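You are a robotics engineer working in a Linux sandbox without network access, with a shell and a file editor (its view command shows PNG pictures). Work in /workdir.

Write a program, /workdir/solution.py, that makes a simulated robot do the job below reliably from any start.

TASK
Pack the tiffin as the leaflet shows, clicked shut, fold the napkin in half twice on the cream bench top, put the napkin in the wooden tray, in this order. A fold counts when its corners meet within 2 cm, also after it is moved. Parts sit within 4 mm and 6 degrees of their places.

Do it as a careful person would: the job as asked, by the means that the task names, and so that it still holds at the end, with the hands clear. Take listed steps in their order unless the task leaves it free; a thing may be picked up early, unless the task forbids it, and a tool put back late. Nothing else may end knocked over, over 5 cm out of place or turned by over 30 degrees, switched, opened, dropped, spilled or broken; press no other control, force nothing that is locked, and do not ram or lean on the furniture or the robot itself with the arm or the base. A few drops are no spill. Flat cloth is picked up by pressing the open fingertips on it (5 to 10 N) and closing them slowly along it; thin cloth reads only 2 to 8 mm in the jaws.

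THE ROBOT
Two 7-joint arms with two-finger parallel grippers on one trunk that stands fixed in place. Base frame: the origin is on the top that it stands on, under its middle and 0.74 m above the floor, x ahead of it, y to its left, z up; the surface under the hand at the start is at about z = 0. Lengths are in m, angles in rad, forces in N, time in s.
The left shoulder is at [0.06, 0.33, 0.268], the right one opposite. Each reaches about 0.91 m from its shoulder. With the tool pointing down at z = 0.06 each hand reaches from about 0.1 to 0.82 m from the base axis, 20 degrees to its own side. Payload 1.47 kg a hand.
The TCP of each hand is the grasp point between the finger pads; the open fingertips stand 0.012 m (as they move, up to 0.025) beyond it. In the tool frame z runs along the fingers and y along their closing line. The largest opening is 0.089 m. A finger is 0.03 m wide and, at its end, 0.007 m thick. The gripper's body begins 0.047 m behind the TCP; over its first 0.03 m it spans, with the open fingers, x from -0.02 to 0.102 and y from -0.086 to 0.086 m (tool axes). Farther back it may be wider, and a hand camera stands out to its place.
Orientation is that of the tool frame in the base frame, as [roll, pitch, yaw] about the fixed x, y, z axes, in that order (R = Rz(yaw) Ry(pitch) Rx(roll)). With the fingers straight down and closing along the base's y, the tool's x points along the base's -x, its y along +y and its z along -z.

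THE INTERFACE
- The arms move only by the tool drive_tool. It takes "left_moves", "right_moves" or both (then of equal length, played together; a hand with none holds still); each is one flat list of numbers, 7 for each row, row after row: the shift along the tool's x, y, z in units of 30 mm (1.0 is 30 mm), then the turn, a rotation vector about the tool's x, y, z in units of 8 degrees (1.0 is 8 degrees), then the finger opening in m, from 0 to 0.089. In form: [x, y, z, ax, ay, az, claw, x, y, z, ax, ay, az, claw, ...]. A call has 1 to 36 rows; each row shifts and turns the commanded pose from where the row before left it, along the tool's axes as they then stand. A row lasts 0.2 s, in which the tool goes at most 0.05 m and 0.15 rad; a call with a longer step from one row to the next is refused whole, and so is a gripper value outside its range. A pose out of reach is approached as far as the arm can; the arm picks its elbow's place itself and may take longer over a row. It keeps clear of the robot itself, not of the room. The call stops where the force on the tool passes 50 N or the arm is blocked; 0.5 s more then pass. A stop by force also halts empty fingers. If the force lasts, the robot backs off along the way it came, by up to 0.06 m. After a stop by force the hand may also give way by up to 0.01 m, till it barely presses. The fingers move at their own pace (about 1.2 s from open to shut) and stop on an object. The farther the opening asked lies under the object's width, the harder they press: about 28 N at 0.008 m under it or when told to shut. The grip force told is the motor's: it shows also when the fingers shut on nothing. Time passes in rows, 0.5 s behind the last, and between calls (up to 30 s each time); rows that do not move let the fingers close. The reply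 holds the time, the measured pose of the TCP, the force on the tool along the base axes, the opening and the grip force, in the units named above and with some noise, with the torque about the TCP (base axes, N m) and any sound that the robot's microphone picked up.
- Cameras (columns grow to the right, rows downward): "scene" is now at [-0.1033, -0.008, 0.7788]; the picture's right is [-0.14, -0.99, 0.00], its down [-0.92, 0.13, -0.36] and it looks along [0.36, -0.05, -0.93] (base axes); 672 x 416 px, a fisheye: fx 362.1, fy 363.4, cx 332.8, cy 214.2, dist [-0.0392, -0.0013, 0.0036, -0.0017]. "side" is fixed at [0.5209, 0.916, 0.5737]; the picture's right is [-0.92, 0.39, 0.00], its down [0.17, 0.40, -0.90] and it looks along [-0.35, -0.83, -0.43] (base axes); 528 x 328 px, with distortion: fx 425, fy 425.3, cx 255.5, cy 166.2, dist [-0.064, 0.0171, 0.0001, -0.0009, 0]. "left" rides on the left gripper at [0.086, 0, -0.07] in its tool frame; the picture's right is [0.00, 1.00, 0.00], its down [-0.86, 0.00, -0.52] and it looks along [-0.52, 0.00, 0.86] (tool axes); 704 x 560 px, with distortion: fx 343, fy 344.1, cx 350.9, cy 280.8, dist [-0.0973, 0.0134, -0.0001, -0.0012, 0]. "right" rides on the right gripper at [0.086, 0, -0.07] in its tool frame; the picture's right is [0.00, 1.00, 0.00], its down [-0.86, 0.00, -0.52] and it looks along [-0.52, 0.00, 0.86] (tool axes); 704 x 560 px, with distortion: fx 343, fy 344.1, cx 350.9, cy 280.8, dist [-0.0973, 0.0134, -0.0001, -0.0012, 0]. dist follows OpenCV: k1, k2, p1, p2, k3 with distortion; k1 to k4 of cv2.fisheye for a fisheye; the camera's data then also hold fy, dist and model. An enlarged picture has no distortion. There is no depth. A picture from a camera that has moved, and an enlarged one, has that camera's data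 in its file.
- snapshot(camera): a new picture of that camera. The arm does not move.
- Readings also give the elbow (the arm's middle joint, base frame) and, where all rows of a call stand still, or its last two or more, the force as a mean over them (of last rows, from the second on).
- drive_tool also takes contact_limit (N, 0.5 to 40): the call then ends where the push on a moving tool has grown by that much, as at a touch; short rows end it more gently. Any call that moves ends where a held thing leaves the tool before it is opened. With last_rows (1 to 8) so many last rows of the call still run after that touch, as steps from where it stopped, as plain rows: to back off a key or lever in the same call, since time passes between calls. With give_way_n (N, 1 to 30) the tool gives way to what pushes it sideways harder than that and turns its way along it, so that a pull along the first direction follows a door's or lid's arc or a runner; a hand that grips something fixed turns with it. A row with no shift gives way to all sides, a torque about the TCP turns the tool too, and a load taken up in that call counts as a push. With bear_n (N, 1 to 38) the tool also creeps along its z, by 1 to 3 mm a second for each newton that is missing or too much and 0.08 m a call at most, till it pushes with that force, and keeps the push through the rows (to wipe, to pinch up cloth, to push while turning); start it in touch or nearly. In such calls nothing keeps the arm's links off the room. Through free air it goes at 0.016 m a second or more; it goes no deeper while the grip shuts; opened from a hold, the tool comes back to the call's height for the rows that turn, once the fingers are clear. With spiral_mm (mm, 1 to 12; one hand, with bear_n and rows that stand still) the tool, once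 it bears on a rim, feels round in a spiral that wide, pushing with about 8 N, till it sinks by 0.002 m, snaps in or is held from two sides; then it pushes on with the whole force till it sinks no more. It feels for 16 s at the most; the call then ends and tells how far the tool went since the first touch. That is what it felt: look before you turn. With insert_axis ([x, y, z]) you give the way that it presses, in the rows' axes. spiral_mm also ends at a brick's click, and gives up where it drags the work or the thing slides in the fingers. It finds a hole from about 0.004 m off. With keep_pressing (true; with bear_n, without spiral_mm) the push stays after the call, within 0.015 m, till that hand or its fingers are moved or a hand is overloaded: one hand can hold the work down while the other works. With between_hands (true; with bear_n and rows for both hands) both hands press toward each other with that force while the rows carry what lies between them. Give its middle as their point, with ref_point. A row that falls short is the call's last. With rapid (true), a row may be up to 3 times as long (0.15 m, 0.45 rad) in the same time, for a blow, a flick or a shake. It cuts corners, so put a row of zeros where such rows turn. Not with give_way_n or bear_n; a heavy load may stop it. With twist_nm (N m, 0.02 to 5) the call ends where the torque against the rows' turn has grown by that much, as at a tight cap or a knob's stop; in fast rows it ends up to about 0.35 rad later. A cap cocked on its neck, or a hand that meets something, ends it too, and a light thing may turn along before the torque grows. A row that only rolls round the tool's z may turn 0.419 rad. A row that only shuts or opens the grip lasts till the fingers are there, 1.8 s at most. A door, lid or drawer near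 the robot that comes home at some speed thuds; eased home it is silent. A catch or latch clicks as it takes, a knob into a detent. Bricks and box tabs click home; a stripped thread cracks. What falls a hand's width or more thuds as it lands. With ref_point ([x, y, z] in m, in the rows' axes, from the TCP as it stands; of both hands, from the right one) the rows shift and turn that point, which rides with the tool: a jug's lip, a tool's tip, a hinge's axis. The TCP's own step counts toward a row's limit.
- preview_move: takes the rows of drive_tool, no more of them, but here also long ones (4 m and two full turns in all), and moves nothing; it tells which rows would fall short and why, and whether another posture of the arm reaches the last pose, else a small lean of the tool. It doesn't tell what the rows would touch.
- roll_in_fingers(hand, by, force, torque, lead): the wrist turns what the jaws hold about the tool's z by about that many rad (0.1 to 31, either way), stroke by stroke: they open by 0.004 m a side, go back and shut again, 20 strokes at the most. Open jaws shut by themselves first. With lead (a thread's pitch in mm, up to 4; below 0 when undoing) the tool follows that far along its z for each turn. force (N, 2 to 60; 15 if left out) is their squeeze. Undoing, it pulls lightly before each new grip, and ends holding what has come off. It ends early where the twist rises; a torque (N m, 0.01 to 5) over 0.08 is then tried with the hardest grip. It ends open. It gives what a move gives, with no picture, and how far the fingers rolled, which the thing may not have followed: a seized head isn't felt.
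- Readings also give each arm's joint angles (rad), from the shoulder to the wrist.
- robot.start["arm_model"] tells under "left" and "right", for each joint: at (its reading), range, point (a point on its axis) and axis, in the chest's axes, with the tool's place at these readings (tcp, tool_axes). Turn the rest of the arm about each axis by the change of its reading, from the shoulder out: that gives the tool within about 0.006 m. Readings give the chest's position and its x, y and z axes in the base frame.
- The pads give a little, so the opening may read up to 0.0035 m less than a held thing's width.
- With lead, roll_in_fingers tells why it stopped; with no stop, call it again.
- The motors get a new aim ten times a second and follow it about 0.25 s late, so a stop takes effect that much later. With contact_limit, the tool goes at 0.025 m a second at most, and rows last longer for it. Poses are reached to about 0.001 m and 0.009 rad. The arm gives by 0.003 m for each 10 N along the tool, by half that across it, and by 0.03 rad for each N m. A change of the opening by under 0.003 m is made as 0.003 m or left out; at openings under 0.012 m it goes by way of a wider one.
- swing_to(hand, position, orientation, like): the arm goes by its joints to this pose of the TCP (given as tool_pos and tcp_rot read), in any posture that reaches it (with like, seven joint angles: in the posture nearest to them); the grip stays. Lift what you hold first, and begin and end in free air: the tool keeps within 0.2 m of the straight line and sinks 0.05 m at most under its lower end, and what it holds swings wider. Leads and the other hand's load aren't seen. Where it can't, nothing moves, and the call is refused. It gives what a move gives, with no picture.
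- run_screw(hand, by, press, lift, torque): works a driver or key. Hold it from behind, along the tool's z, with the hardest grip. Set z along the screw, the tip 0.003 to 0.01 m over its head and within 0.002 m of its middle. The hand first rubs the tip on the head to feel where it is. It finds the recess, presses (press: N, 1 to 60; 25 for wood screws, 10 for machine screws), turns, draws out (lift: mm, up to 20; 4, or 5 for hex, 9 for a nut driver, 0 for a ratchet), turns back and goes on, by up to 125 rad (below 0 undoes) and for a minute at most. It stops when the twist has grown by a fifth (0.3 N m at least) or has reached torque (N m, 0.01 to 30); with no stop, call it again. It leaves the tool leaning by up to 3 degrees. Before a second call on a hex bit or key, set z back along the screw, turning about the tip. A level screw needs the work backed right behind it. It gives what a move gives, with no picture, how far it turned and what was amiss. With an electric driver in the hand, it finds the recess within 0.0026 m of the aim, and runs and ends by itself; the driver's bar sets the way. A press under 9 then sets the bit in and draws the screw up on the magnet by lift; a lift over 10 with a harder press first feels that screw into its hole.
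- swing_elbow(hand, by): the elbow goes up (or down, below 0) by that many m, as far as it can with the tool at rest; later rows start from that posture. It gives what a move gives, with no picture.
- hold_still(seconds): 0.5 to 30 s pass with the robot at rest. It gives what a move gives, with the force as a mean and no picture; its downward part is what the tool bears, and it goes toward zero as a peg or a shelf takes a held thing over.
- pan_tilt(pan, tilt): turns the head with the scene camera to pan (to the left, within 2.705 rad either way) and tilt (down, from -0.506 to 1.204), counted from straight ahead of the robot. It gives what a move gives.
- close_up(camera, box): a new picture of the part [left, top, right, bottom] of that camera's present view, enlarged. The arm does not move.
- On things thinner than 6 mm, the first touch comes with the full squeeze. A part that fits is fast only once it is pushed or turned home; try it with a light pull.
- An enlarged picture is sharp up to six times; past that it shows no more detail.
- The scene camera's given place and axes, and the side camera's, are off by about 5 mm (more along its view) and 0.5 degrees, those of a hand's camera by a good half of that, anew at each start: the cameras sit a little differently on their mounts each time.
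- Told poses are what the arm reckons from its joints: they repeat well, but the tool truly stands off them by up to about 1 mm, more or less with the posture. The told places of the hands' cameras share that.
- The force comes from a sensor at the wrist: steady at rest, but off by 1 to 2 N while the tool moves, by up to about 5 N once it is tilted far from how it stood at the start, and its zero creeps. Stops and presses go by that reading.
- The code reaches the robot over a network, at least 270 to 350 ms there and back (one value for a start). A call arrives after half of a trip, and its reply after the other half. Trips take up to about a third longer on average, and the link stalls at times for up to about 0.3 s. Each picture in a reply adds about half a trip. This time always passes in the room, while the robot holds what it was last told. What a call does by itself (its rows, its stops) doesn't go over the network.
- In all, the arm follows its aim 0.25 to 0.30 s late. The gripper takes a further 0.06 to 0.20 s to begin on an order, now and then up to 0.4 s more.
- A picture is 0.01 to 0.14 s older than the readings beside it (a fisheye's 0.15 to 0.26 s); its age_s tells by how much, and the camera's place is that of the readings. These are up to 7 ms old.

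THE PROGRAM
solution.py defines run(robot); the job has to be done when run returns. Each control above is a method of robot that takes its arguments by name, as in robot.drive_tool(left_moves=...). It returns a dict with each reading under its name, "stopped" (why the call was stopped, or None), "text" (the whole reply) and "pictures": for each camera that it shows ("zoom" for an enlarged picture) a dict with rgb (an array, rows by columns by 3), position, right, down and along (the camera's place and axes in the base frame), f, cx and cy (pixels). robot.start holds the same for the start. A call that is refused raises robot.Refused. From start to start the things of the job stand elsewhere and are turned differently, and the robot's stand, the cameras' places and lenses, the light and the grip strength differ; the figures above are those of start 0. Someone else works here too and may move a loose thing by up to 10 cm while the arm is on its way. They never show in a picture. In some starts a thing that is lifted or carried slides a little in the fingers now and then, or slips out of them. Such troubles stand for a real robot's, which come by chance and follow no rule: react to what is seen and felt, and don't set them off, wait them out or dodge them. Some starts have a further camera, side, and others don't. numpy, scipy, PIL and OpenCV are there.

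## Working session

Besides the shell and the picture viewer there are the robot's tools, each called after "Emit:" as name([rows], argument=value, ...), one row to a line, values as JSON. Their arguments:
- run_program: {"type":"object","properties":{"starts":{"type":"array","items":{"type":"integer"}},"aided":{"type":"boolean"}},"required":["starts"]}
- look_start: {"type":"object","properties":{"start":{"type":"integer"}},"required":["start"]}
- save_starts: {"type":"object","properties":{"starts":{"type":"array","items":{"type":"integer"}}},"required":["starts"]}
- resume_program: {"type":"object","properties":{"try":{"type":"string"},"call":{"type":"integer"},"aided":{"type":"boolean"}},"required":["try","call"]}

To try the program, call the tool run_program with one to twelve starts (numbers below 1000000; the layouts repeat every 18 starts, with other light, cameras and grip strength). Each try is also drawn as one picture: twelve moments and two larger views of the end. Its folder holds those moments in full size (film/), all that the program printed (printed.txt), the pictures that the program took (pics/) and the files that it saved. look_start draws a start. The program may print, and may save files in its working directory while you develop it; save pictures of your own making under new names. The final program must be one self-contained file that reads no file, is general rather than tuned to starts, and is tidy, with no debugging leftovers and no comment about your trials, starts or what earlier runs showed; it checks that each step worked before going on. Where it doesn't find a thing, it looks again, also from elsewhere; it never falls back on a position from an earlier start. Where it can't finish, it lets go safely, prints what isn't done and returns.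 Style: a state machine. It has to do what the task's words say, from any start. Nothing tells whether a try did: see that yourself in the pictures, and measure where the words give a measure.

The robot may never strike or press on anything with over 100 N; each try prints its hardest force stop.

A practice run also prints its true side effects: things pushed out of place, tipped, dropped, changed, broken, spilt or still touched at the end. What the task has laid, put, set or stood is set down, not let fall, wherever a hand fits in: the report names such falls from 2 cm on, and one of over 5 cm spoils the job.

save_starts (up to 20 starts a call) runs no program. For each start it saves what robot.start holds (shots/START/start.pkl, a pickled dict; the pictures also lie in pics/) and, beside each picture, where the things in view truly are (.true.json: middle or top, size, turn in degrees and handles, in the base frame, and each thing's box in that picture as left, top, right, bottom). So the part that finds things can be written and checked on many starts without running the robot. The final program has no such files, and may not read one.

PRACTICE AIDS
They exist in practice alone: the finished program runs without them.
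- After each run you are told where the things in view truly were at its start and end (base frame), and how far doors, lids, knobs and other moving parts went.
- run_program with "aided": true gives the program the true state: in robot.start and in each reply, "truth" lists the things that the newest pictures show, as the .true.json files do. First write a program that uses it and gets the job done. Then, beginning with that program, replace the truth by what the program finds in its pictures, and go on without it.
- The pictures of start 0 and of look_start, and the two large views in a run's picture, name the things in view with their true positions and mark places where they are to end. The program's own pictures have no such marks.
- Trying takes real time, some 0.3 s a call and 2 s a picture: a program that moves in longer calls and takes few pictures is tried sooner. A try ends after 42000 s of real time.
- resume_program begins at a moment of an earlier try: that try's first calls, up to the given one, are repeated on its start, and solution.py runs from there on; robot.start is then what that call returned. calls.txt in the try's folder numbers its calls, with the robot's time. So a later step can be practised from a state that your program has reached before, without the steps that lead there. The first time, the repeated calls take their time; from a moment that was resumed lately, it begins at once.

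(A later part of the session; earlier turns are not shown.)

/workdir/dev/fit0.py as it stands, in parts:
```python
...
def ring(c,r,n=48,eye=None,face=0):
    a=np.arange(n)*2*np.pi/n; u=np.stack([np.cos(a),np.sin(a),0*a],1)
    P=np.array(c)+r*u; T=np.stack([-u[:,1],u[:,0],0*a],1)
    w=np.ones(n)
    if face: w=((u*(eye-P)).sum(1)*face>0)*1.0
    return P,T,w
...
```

```bash
cd /workdir; cat src/50_scout.py src/25_shapes.py
```

```text
# ------------------------------------------------- keeping track of things

class Scout:
    """Finds the things, remembers where they are and tells the room about them."""

    def __init__(self, mover, eyes):
        self.mover, self.eyes, self.room = mover, eyes, mover.room
        self.carrier = None
        self.places, self.seated = {}, {}

    def record(self, part, frame):
        self.places[part.name], self.room.tubes[part.name] = frame, part.tubes(frame)

    def forget(self, part):
        self.places.pop(part.name, None)
        self.room.tubes.pop(part.name, None)

    def record_carrier(self, frame):
        own = [(0.008 * Z, 0.058), (SALT_RING + 0.012 * Z, 0.023), (SLOT + SLOT_TOP * Z, 0.012)]
        own += [(post + POST_TOP * Z, POST_RADIUS) for post in POSTS]
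        self.carrier, self.room.tubes['carrier'] = frame, [tube(apply(frame, top), radius) for top, radius in own]
        for name, seat in self.seated.items():
            self.room.tubes['carrier'] += NAMED[name].tubes(frame @ seat)

    def stack(self):
        return max((part.seat[2] + part.height for part in PARTS[:3] if part.name in self.seated), default=0.0)

    def outline(self, eye):
        """The carrier's outline as it is packed by now."""
        shown = [NAMED[name] for name in ('salt lid', 'handle') if name in self.seated]
        return np.vstack([carrier_shape(eye, self.stack(), HANDLE not in shown)]
                         + [part.shape(eye - part.seat) + [*part.seat, 0, 0, 0, 0] for part in shown])

    def survey(self, attempt):
        """Finds the board, the tray, the leaflet and the carrier; each attempt looks from elsewhere."""
        mover, room, aside = self.mover, self.room, 0.06 * attempt * (-1) ** attempt
        if not attempt:
            mover.drive({arm: [raised(arm.aim, 0.1)] for arm in mover.arms})
        mover.rest(mover.right)
        mover.travel(mover.left, shift(abs(aside) * (Z * 0.3 - X)) @ REST['left'])
        mover.call('pan_tilt', pan=2 * aside, tilt=1.1)
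        views = [self.eyes.look(camera) for camera in ('scene', 'left', 'right')]
        found = {'board': find_slab(views, board_shape, 'board', BOARD_HALF, BOARD_TOP),
                 'tray': find_slab(views, tray_shape, 'wood', (TRAY_HALF, TRAY_HALF), TRAY_TOP),
                 'leaflet': find_leaflet(views)}
        self.note('survey', [round(float(merit), 2) for _, merit in found.values()])
        for name, (sighting, merit) in found.items():
            if merit < 0.2:
                raise Setback(f'the {name} is not to be seen')
            fit(views[1:], [sighting], 0.005)
            setattr(room, name, sighting.pose)
        room.front = apply(room.leaflet, LEAFLET_LENGTH * np.sin(LEAFLET_LEAN) * X)[0] + 0.02
        room.right = min(-0.44, room.tray[1, 3] - 0.18)
        self.seek_carrier(views, (0.1, room.tray[1, 3]), (room.leaflet[0, 3], room.board[1, 3]))

    def refit(self, name, shape, views):
        """Sets the place of the board, the tray or the leaflet right. Tells whether the pictures show it."""
        sighting, merit = best_fit(views, [Sighting(shape, getattr(self.room, name))], 0.018, step=0.002)
        self.note('refit', name, mm(place_of(sighting.pose - getattr(self.room, name))), round(float(merit), 2))
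        if merit > 0.4:
            setattr(self.room, name, sighting.pose)
        return merit > 0.4

    def seek_carrier(self, views, low, high):
        sighting, merit = find_carrier(views, self.room, self.outline, self.stack(), low, high)
        self.note('carrier', round(float(merit), 2))
        if merit < (0.2 if len(views) > 1 else 0.3):
            raise Setback('the carrier is not to be seen')
        self.record_carrier(sighting.pose)

    def find_tray(self, arm):
        """Measures the tray anew, and looks for it all around if it has been moved."""
        view = self.eyes.look_at(arm, place_of(self.room.tray), 0.25, 0.4)
        if not self.refit('tray', tray_shape, [view]):
            sighting, merit = find_slab([view], tray_shape, 'wood', (TRAY_HALF, TRAY_HALF), TRAY_TOP)
            if merit < 0.2:
                raise Setback('the tray is not to be seen')
            self.room.tray = sighting.pose

    def covered(self, cloth):
        """The points of the carrier's footprint that lie under the cloth."""
        points = apply(self.carrier, FOOTPRINT)
        return points[cloth.query(points[:, :2])[0] < 0.003]

    def sight_carrier(self):
        return Sighting(self.outline, self.carrier, STANDING)

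    def find_carrier_again(self, arm):
        """Looks for the carrier far around its last place, and then closely."""
        middle = place_of(self.carrier)
        for reach, distance in ((0.17, 0.4), (0.03, 0.3)):
            view = self.eyes.look_at(arm, middle + 0.04 * Z, reach + 0.09, distance, yaw=yaw_of(arm.pose) + 0.7)
            self.seek_carrier([view], middle - reach - 0.07, middle + reach + 0.07)
            middle = place_of(self.carrier)

    def calibrate(self, arm, yaws):
        """Learns how the hand's camera sits on its mount, from pictures of the carrier from several sides."""
        views = [self.eyes.look_at(arm, place_of(self.carrier) + 0.05 * Z, 0.11, distance, lean * DEG, yaw * DEG)
                 for yaw, distance, lean in zip(yaws, (0.26, 0.33, 0.26), (25, 8, 25))]
        alone = [best_fit([view], self.sight_carrier().fan(6), 0.016)[0] for view in views]
        effects = np.vstack([np.c_[np.eye(2), -view.carrier[:2, :2]] for view in views])
        rough = np.linalg.lstsq(effects, np.ravel([one.pose[:2, 3] for one in alone]), rcond=0.05)[0]
        turns = [yaw_of(inverse(self.carrier) @ one.pose) for one in alone]
        sighting, mount = alone[1], self.eyes.mounts[arm.name] + [*rough[2:], 0, 0, 0, 0]
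        sighting.pose = upright((*rough[:2], self.carrier[2, 3]), yaw_of(self.carrier) + np.median(turns))
        for reach in (0.006, 0.004, 0.0025):
            mount = fit(views, [sighting], reach, mount)
        self.note('mount', mm(rough[2:]), mm(mount), [round(float(sighting.score([view])), 2) for view in views])
        if min(sighting.score([view]) for view in views) < 0.4:
            raise Setback('the pictures of the carrier do not agree')
        self.eyes.mounts[arm.name] = mount
        self.record_carrier(sighting.pose)

    def match(self, part, views, frames, reach, spread=None, coloured=0.15):
        """The part's pose near one of these, if the pictures show it there."""
        def colours(guess):
            return colour_share(views, guess.pose, part.patches)

        guesses = [Sighting(part.shape, frame, spread or (part.spread if frame[2, 2] > 0.999 else part.tilted))
                   for frame in frames]
        sighting, merit = best_fit(views, guesses, reach, colours, max(0.001, reach / 8))
        self.last = sighting and (round(float(merit - colours(sighting)), 2), round(float(colours(sighting)), 2))
        if sighting and colours(sighting) > coloured and merit - colours(sighting) > 0.42:
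            return sighting.pose
        return None

    def search(self, parts, first=None, turned=0.0):
        """Looks for these loose parts from ever more places, around the given point first."""
        arm, views = self.mover.left, []
        board, carrier = place_of(self.room.board), place_of(self.carrier)
        first = board - 0.05 * X if first is None else first
        stations = [(first, -70), (first, 20), (first, 90), (carrier, 60),
                    (carrier, -60), (board * [0.5, 1, 1], 0), (carrier * [0.5, 1, 1], 0), (board + 0.12 * Y, -120)]
        for i, (point, yaw) in enumerate(stations):
            self.eyes.aim(arm, point, 0.4, 18 * DEG, yaw * DEG + turned)
            views.append(self.eyes.look(arm.name))
            if i == 2:
                self.refit('board', board_shape, views)
            low, high = np.maximum(point - 0.33, BENCH[0]), np.minimum(point + 0.33, BENCH[1])
            for part in parts if i >= 2 else ():
                if part.name not in self.places:
                    frames = [frame for frame in part.guesses(views[-3:], self.room, low, high)
                              if self.room.free_top(place_of(frame), ['board', 'tray']) > 0.004]
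                    frame = self.match(part, views[-3:], frames, 0.01, coloured=0.55)
                    self.note('find', part, frame, self.last)
                    if frame is not None:
                        self.record(part, frame)
            if all(part.name in self.places for part in parts):
                return
        raise Setback(f'the {next(part.name for part in parts if part.name not in self.places)} is not to be seen')

    def find_spoon(self):
        """Looks for the spoon in the holder, which stands in one of two corners of the board."""
        for aside, side in product((130, 60, 200), (0, np.pi)):
            holder = self.room.board @ turn(Z, side) @ shift(HOLDER)
            frames = [holder @ turn(Z, yaw) for yaw in (0, np.pi)]
            self.room.tubes['spoon'] = SPOON.tubes(holder)
            view = self.eyes.look_at(self.mover.left, apply(holder, 0.06 * Z), 0.07, 0.25, 35 * DEG,
                                     yaw_of(holder) + aside * DEG)
            frame = self.match(SPOON, [view], frames, 0.014)
            self.note('find', SPOON, frame, self.last)
            if frame is not None:
                return self.record(SPOON, frame)
        raise Setback('the spoon is not to be seen')

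    def picture_of(self, arm, part, frame):
        balls = moved_balls(frame, part.balls)
        middle = balls[:, :3].mean(0)
        return self.eyes.close_up(arm.name, middle, (norm(balls[:, :3] - middle) + balls[:, 3]).max() + 0.02)

    def confirm(self, arm, part):
        """Makes sure that the part still stands where it was seen, and measures it anew."""
        old = self.places[part.name]
        frame = self.match(part, [self.picture_of(arm, part, old)], [old], 0.008)
        self.note('confirm', part, frame, self.last)
        if frame is None:
            self.forget(part)
            raise Setback(f'the {part.name} is no longer where it was')
        self.record(part, frame)
        return frame

    def check_carrier(self, arm):
        """Measures the carrier anew. Tells whether it still stands about where it did."""
        view = self.eyes.close_up(arm.name, place_of(self.carrier) + 0.06 * Z, 0.115)
        sighting, merit = best_fit([view], self.sight_carrier().fan(4), 0.006)
        self.note('check', sighting.pose, round(float(merit), 2))
        if merit > 0.35:
            self.record_carrier(sighting.pose)
        return merit > 0.35

    def sight_slot(self, arm):
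        """Sets the carrier's place right by a close look at the spoon's slot."""
        view = self.eyes.close_up(arm.name, apply(self.carrier, SLOT + SLOT_TOP * Z), 0.025)
        sighting, merit = best_fit([view], [Sighting(slot_shape, self.carrier, STANDING[:5] + (1e-5,))], 0.003, step=0.0005)
        self.note('check', sighting.pose, round(float(merit), 2), np.round(1000 * place_of(sighting.pose - self.carrier), 1))
        if merit > 0.45:
            self.record_carrier(sighting.pose)

    def pickle_astray(self, arm):
        """The pickle lid's pose, and the step from there to the middle of the red tin and the carrier."""
        self.check_carrier(arm)
        parts = NAMED['red tin'], NAMED['pickle lid']
        homes = [self.carrier @ shift(part.seat) for part in parts]
        view = self.picture_of(arm, parts[0], homes[0])
        red, lid = (self.match(part, [view], [home], 0.008) for part, home in zip(parts, homes))
        self.note('confirm', parts[0], red, self.last); self.note('confirm', parts[1], lid, self.last)
        if red is None or lid is None:
            raise Setback('the pickle pot is not to be seen in the red tin')
        return lid, place_of(0.7 * red + 0.3 * homes[0] - lid) * [1, 1, 0]

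    def check_seat(self, arm, part, seat, felt):
        """Tells whether the part is seen in this seat, and was felt to go home. If it is only near, that is noted."""
        self.forget(part)
        if part is SPOON:
            self.eyes.aim(arm, apply(self.carrier, SLOT + 0.06 * Z), 0.27, 35 * DEG, yaw_of(self.carrier))
        if not self.check_carrier(arm):
            self.find_carrier_again(arm)
        home = self.carrier @ seat
        frame = self.match(part, [self.picture_of(arm, part, home)], [home], 0.008, STANDING if part is HANDLE else part.loose)
        self.note('seat', part, frame, self.last, None if frame is None else (mm(place_of(inverse(home) @ frame)), round(np.arccos(min(frame[2, 2], 1)) / DEG)))
        if frame is None:
            return False
        astray = apart(frame, self.carrier @ shift(part.seat))
        if not felt or astray > {'handle': 0.006, 'pickle pot': 0.007}.get(part.name, 0.004) or frame[2, 2] < np.cos(6 * DEG):
            self.seated.pop(part.base if part.is_lid else None, None)
            self.record_carrier(self.carrier)
            self.record(part, frame)
            return False
        self.seated[part.name] = seat if part is HANDLE else inverse(self.carrier) @ frame
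        self.record_carrier(self.carrier)
        return True


# ------------------------------------------------------ the things' shapes

LEAFLET_HALF, LEAFLET_LENGTH, LEAFLET_LEAN, LEAFLET_TOP = 0.21, 0.3, 30 * DEG, 0.266
TRAY_HALF, TRAY_WALL, TRAY_TOP, TRAY_FLOOR = 0.113, 0.008, 0.022, 0.005
BOARD_HALF, BOARD_TOP = np.array([0.17, 0.125]), 0.009
POSTS, POST_RADIUS, POST_SHOULDER, POST_TOP = vector([0.0507, -0.0507], 0), 0.0048, 0.142, 0.153
SALT_RING, SLOT, SLOT_TOP = vector(0, -0.0785), vector(0.0744, 0), 0.035
FOOTPRINT = np.vstack([circle(0.058, 0 * Z), circle(0.023, SALT_RING), circle(0.012, SLOT)])[:, :3]
TIN_RADIUS, TIN_PITCH = 0.043, 0.036
BAR_HALF, LOOP_HALF, LOOP_TOP, LOOP_RADIUS = np.array([0.061, 0.009, 0.0058]), 0.035, 0.036, 0.0044
LYING = shift(0.01 * Z) @ turn(X, 99 * DEG)
BOWL, BOWL_SIZE, HOLDER = 0.093 * Z, np.array([0.0104, 0.0135, 0.0135]), vector(-0.1475, 0.095, 0.013)
STANDING = 0.005, 0.005, 1e-5, 1e-5, 1e-5, 0.05

# Hue (middle and spread, degrees), then the ranges of saturation and brightness, beside the bench's white.
COLOURS = {'yellow': (42, 14, 0.45, 1, 0.1, 9), 'green': (110, 54, 0.25, 1, 0.05, 9), 'red': (3, 22, 0.3, 1, 0.1, 9),
           'blue': (218, 24, 0.22, 1, 0.05, 9), 'orange': (22, 12, 0.3, 1, 0.3, 9), 'pale': (0, 180, 0, 0.22, 0.3, 9),
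           'black': (0, 180, 0, 1, 0, 0.4), 'steel': (0, 180, 0, 0.4, 0.25, 9),
           'board': (50, 8, 0.28, 0.75, 0.4, 9), 'wood': (31, 9, 0.33, 0.72, 0.25, 9)}


def has_colour(colours, white, name):
    hue, spread, dull, vivid, dark, bright = COLOURS[name]
    hsv = cv2.cvtColor((colours / white).astype(np.float32).reshape(-1, 1, 3), cv2.COLOR_RGB2HSV)
    h, s, v = np.moveaxis(hsv.reshape(colours.shape), -1, 0)
    return (abs(wrap((h - hue) * DEG)) <= spread * DEG) & (s >= dull) & (s <= vivid) & (v >= dark) & (v <= bright)


def leaflet_shape(eye):
    """The sheet's edges and its printed frame; the origin is the middle of its foot, x runs behind it."""
    up = vector(np.sin(LEAFLET_LEAN), 0, np.cos(LEAFLET_LEAN))
    rows = [lines(np.outer(np.linspace(-0.2, 0.2, 30), Y) + rise * up, Y) for rise in (0, 0.097, 0.1845, 0.2715, 0.3)]
    columns = [lines(np.outer(np.linspace(low, 0.27, 20), up) + aside * Y, up)
               for aside, low in ((-0.21, 0.01), (-0.101, 0.1), (0, 0.1), (0.101, 0.01), (0.21, 0.01))]
    return np.vstack(rows + columns) + [0, 0, 0.004, 0, 0, 0, 0]


def straight_sides(half_x, half_y, height):
    outline = rectangle(height * Z, half_x, half_y, 40)
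    return outline[(abs(outline[:, 0]) < half_x - 0.02) | (abs(outline[:, 1]) < half_y - 0.02)]


def board_shape(eye):
    return straight_sides(*BOARD_HALF, BOARD_TOP)


def tray_shape(eye):
    return straight_sides(TRAY_HALF, TRAY_HALF, TRAY_TOP)


def slot_shape(eye):
    return np.vstack([rectangle(SLOT + SLOT_TOP * Z, *size) for size in ((0.0055, 0.011, 5), (0.0017, 0.007, 4))])


def carrier_shape(eye, stack=0.0, bare_posts=True):
    """The carrier, with tins up to this height. These have some play, and so they count less."""
    found = [circle(0.058, 0.004 * Z), circle(0.023, SALT_RING + 0.011 * Z, 0.4 if stack else 1), slot_shape(eye)]
    for post in POSTS:
        flanks = rod(eye, post + np.outer(np.linspace(0.015, POST_SHOULDER - 0.003, 25), Z), POST_RADIUS)
        flanks[:, 6] = np.clip(4 * norm((eye - post)[:2]) / eye[2] - 0.2, 0, 1)
        found += [flanks, circle(0.0018, post + POST_TOP * Z)]
        found += [circle(POST_RADIUS, post + POST_SHOULDER * Z, 1.5)] * bare_posts
    if stack:
        return np.vstack([unscreened(eye, np.vstack(found), TIN_RADIUS, 0 * Z, stack),
                          can(eye, TIN_RADIUS, 0.008 * Z, stack - 0.008) * [1, 1, 1, 1, 1, 1, 0.4]])
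    return np.vstack(found + [circle(0.045, 0.007 * Z), circle(0.0405, 0.007 * Z), circle(0.0194, SALT_RING + 0.011 * Z)])
```

```bash
cd /workdir
cut -c1-200 runs/126_start58/log.txt | head -60; ls runs/126_start58/pics | head -50; cat runs/126_start58/calls.txt | cut -c1-150 | head -60
```

```text
0 STATE survey call 0
12 survey [0.34, 0.84, 0.62]
12 carrier 0.33
30 carrier 0.61
34 carrier 0.42
34 STATE uncover call 12
44 draw left [-17, 20, 0] 0 15
52 check ([-1, -2], 51.5) 0.33
52 SETBACK uncover the carrier is no longer where it was
52 STATE uncover call 19
58 draw left [3, 30, 0] 0 17
64 check ([-1, -2], 48.2) 0.3
64 SETBACK uncover the carrier is no longer where it was
64 STATE uncover call 25
70 draw left [-17, 20, 0] 0 16
76 check ([-1, -1], 48.5) 0.32
76 SETBACK uncover the carrier is no longer where it was
76 STATE uncover call 31
82 draw left [3, 30, 0] 0 18
88 check ([-1, -2], 51.2) 0.32
88 SETBACK uncover the carrier is no longer where it was
88 STATE uncover call 37
94 draw left [-17, 20, 0] 0 16
101 check ([-1, -2], 50.9) 0.33
101 SETBACK uncover the carrier is no longer where it was
101 STATE uncover call 43
108 draw left [-17, 20, 0] 0 16
114 check ([-1, -2], 50.6) 0.31
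114 SETBACK uncover the carrier is no longer where it was
114 STATE uncover call 49
120 draw left [-17, 20, 0] 0 15
126 check ([-1, -2], 51.4) 0.32
126 SETBACK uncover the carrier is no longer where it was
000_left.json
000_left.png
000_right.json
000_right.png
000_scene.json
000_scene.png
000_side.json
000_side.png
008_scene.json
008_scene.png
009_left.json
009_left.png
010_right.json
010_right.png
013_zoom.json
013_zoom.png
015_zoom.json
015_zoom.png
019_zoom.json
019_zoom.png
025_zoom.json
025_zoom.png
029_zoom.json
029_zoom.png
033_zoom.json
033_zoom.png
037_zoom.json
037_zoom.png
041_zoom.json
041_zoom.png
045_zoom.json
045_zoom.png
049_zoom.json
049_zoom.png
053_zoom.json
053_zoom.png
057_zoom.json
057_zoom.png
061_zoom.json
061_zoom.png
065_zoom.json
065_zoom.png
068_zoom.json
068_zoom.png
072_zoom.json
072_zoom.png
1 1.5 s drive_tool
2 5.3 s swing_to
3 7.3 s drive_tool
4 10.7 s swing_to
5 12.2 s pan_tilt
6 12.5 s snapshot
7 13.1 s snapshot
8 13.6 s snapshot
9 29.8 s swing_to
10 30.1 s close_up
11 34.4 s swing_to
12 34.7 s close_up
13 41.6 s swing_to
14 43.5 s swing_to
15 43.9 s close_up
16 46.7 s swing_to
17 49.7 s swing_to
18 51.7 s drive_tool
19 52.1 s close_up
20 55.2 s swing_to
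21 57.6 s swing_to
22 58.0 s close_up
23 60.9 s swing_to
24 63.9 s swing_to
25 64.2 s close_up
26 67.5 s swing_to
27 69.9 s swing_to
28 70.2 s close_up
29 73.1 s swing_to
30 76.1 s swing_to
31 76.5 s close_up
32 79.8 s swing_to
33 82.2 s swing_to
34 82.5 s close_up
35 85.4 s swing_to
36 88.4 s swing_to
37 88.7 s close_up
38 91.9 s swing_to
39 94.3 s swing_to
40 94.7 s close_up
41 97.6 s swing_to
42 101.2 s swing_to
43 101.5 s close_up
44 105.5 s swing_to
45 107.8 s swing_to
46 108.2 s close_up
47 111.1 s swing_to
48 113.9 s swing_to
49 114.2 s close_up
50 117.4 s swing_to
51 119.8 s swing_to
52 120.1 s close_up
53 123.0 s swing_to
54 125.9 s swing_to
55 126.2 s close_up
56 129.4 s swing_to
```

```bash
cd /workdir; cut -c1-200 runs/126_start67/log.txt | head -60; cat runs/126_start67/calls.txt | cut -c1-150 | head -30; ls runs/126_start67/pics | grep png | tr '\n' ' '; cat dev/mont.py
```

```text
0 STATE survey call 0
13 survey [0.5, 0.83, 0.54]
13 carrier 0.39
30 carrier 0.48
35 carrier 0.64
35 STATE uncover call 13
44 draw left [-7, 10, 0] -45 15
52 check ([-1, 3], 0.4) 0.6
59 grip 0.01
67 carrier 0.56
72 carrier 0.39
83 draw left [-22, 90, 0] 0 17
92 check ([76, -64], -76.3) 0.22
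92 SETBACK uncover the carrier is no longer where it was
92 STATE uncover call 38
101 draw left [-22, 90, 0] 0 18
111 check ([75, -66], -80.5) 0.2
111 SETBACK uncover the carrier is no longer where it was
111 STATE uncover call 47
120 draw left [-22, 90, 0] 0 18
127 check ([76, -64], -75.9) 0.23
127 SETBACK uncover the carrier is no longer where it was
127 STATE uncover call 55
136 draw left [-22, 90, 0] 0 17
145 check ([76, -64], -75.8) 0.21
145 SETBACK uncover the carrier is no longer where it was
145 STATE uncover call 63
154 draw left [-22, 90, 0] 0 17
162 check ([75, -66], -80.4) 0.21
162 SETBACK uncover the carrier is no longer where it was
162 STATE uncover call 71
171 draw left [-22, 90, 0] 0 18
177 check ([76, -64], -75.7) 0.21
177 SETBACK uncover the carrier is no longer where it was
177 STATE uncover call 78
186 draw left [-22, 90, 0] 0 17
194 check ([76, -64], -75.8) 0.22
194 SETBACK uncover the carrier is no longer where it was
1 1.6 s drive_tool
2 4.9 s swing_to
3 7.2 s swing_to
4 8.6 s drive_tool
5 11.9 s swing_to
6 13.3 s pan_tilt
7 13.6 s snapshot
8 14.2 s snapshot
9 14.7 s snapshot
10 29.9 s swing_to
11 30.4 s close_up
12 34.8 s swing_to
13 35.2 s close_up
14 41.5 s swing_to
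15 43.9 s swing_to
16 44.3 s close_up
17 47.6 s swing_to
18 50.0 s swing_to
19 52.1 s drive_tool
20 52.5 s close_up
21 56.9 s drive_tool
22 59.0 s drive_tool
23 61.7 s drive_tool
24 63.4 s drive_tool
25 65.1 s drive_tool
26 66.8 s swing_to
27 67.2 s close_up
28 71.6 s swing_to
29 72.0 s close_up
30 77.0 s swing_to
000_left.png 000_right.png 000_scene.png 000_side.png 009_scene.png 010_left.png 011_right.png 014_zoom.png 016_zoom.png 021_zoom.png 026_zoom.png 035_zoom.png 038_zoom.png 044_zoom.png 050_zoom.png 056_zoom.png 062_zoom.png 067_zoom.png 072_zoom.png 077_zoom.png 082_zoom.png 087_zoom.png 092_zoom.png 097_zoom.png 101_zoom.png 105_zoom.png 110_zoom.png import sys,cv2,numpy as np,glob
# usage: mont.py out cols size [rot] files...
out=sys.argv[1]; cols=int(sys.argv[2]); size=int(sys.argv[3]); fs=sys.argv[4:]
rot=False
if fs[0]=='rot': rot=True; fs=fs[1:]
ims=[]
for f in fs:
    i=cv2.imread(f)
    if rot: i=i[::-1,::-1].copy()
    k=size/max(i.shape[:2]); i=cv2.resize(i,None,fx=k,fy=k,interpolation=cv2.INTER_AREA if k<1 else cv2.INTER_CUBIC)
    cv2.putText(i,f.split('/')[-1][:-4],(3,14),0,0.5,(0,255,0),1)
    ims.append(i)
H=max(i.shape[0] for i in ims); W=max(i.shape[1] for i in ims)
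ims=[cv2.copyMakeBorder(i,0,H-i.shape[0],0,W-i.shape[1],0) for i in ims]
while len(ims)%cols: ims.append(np.zeros_like(ims[0]))
cv2.imwrite(out,np.vstack([np.hstack(ims[r:r+cols]) for r in range(0,len(ims),cols)]))
```

```bash
cd /workdir; python3 dev/mont.py v/a.png 3 500 runs/126_start58/pics/013_zoom.png runs/126_start58/pics/019_zoom.png runs/126_start58/pics/025_zoom.png; ls runs/126_start58 runs/126_start58/film
```

```text
runs/126_start58:
calls.txt
film
film.png
log.txt
pics
printed.txt
solution.py
st_0.pkl
st_12.pkl
st_19.pkl
st_25.pkl
st_31.pkl
st_37.pkl
st_43.pkl
st_49.pkl

runs/126_start58/film:
00_0s.png
01_11s.png
02_30s.png
03_42s.png
04_52s.png
05_64s.png
06_76s.png
07_88s.png
08_101s.png
09_108s.png
10_120s.png
11_130s.png
```

```bash
cd /workdir; python3 dev/mont.py v/a.png 4 400 runs/126_start58/pics/{013,015,019,025}_zoom.png runs/126_start67/pics/{016,021,026,035,038,044,050,056}_zoom.png
```

```text
(no output)
```

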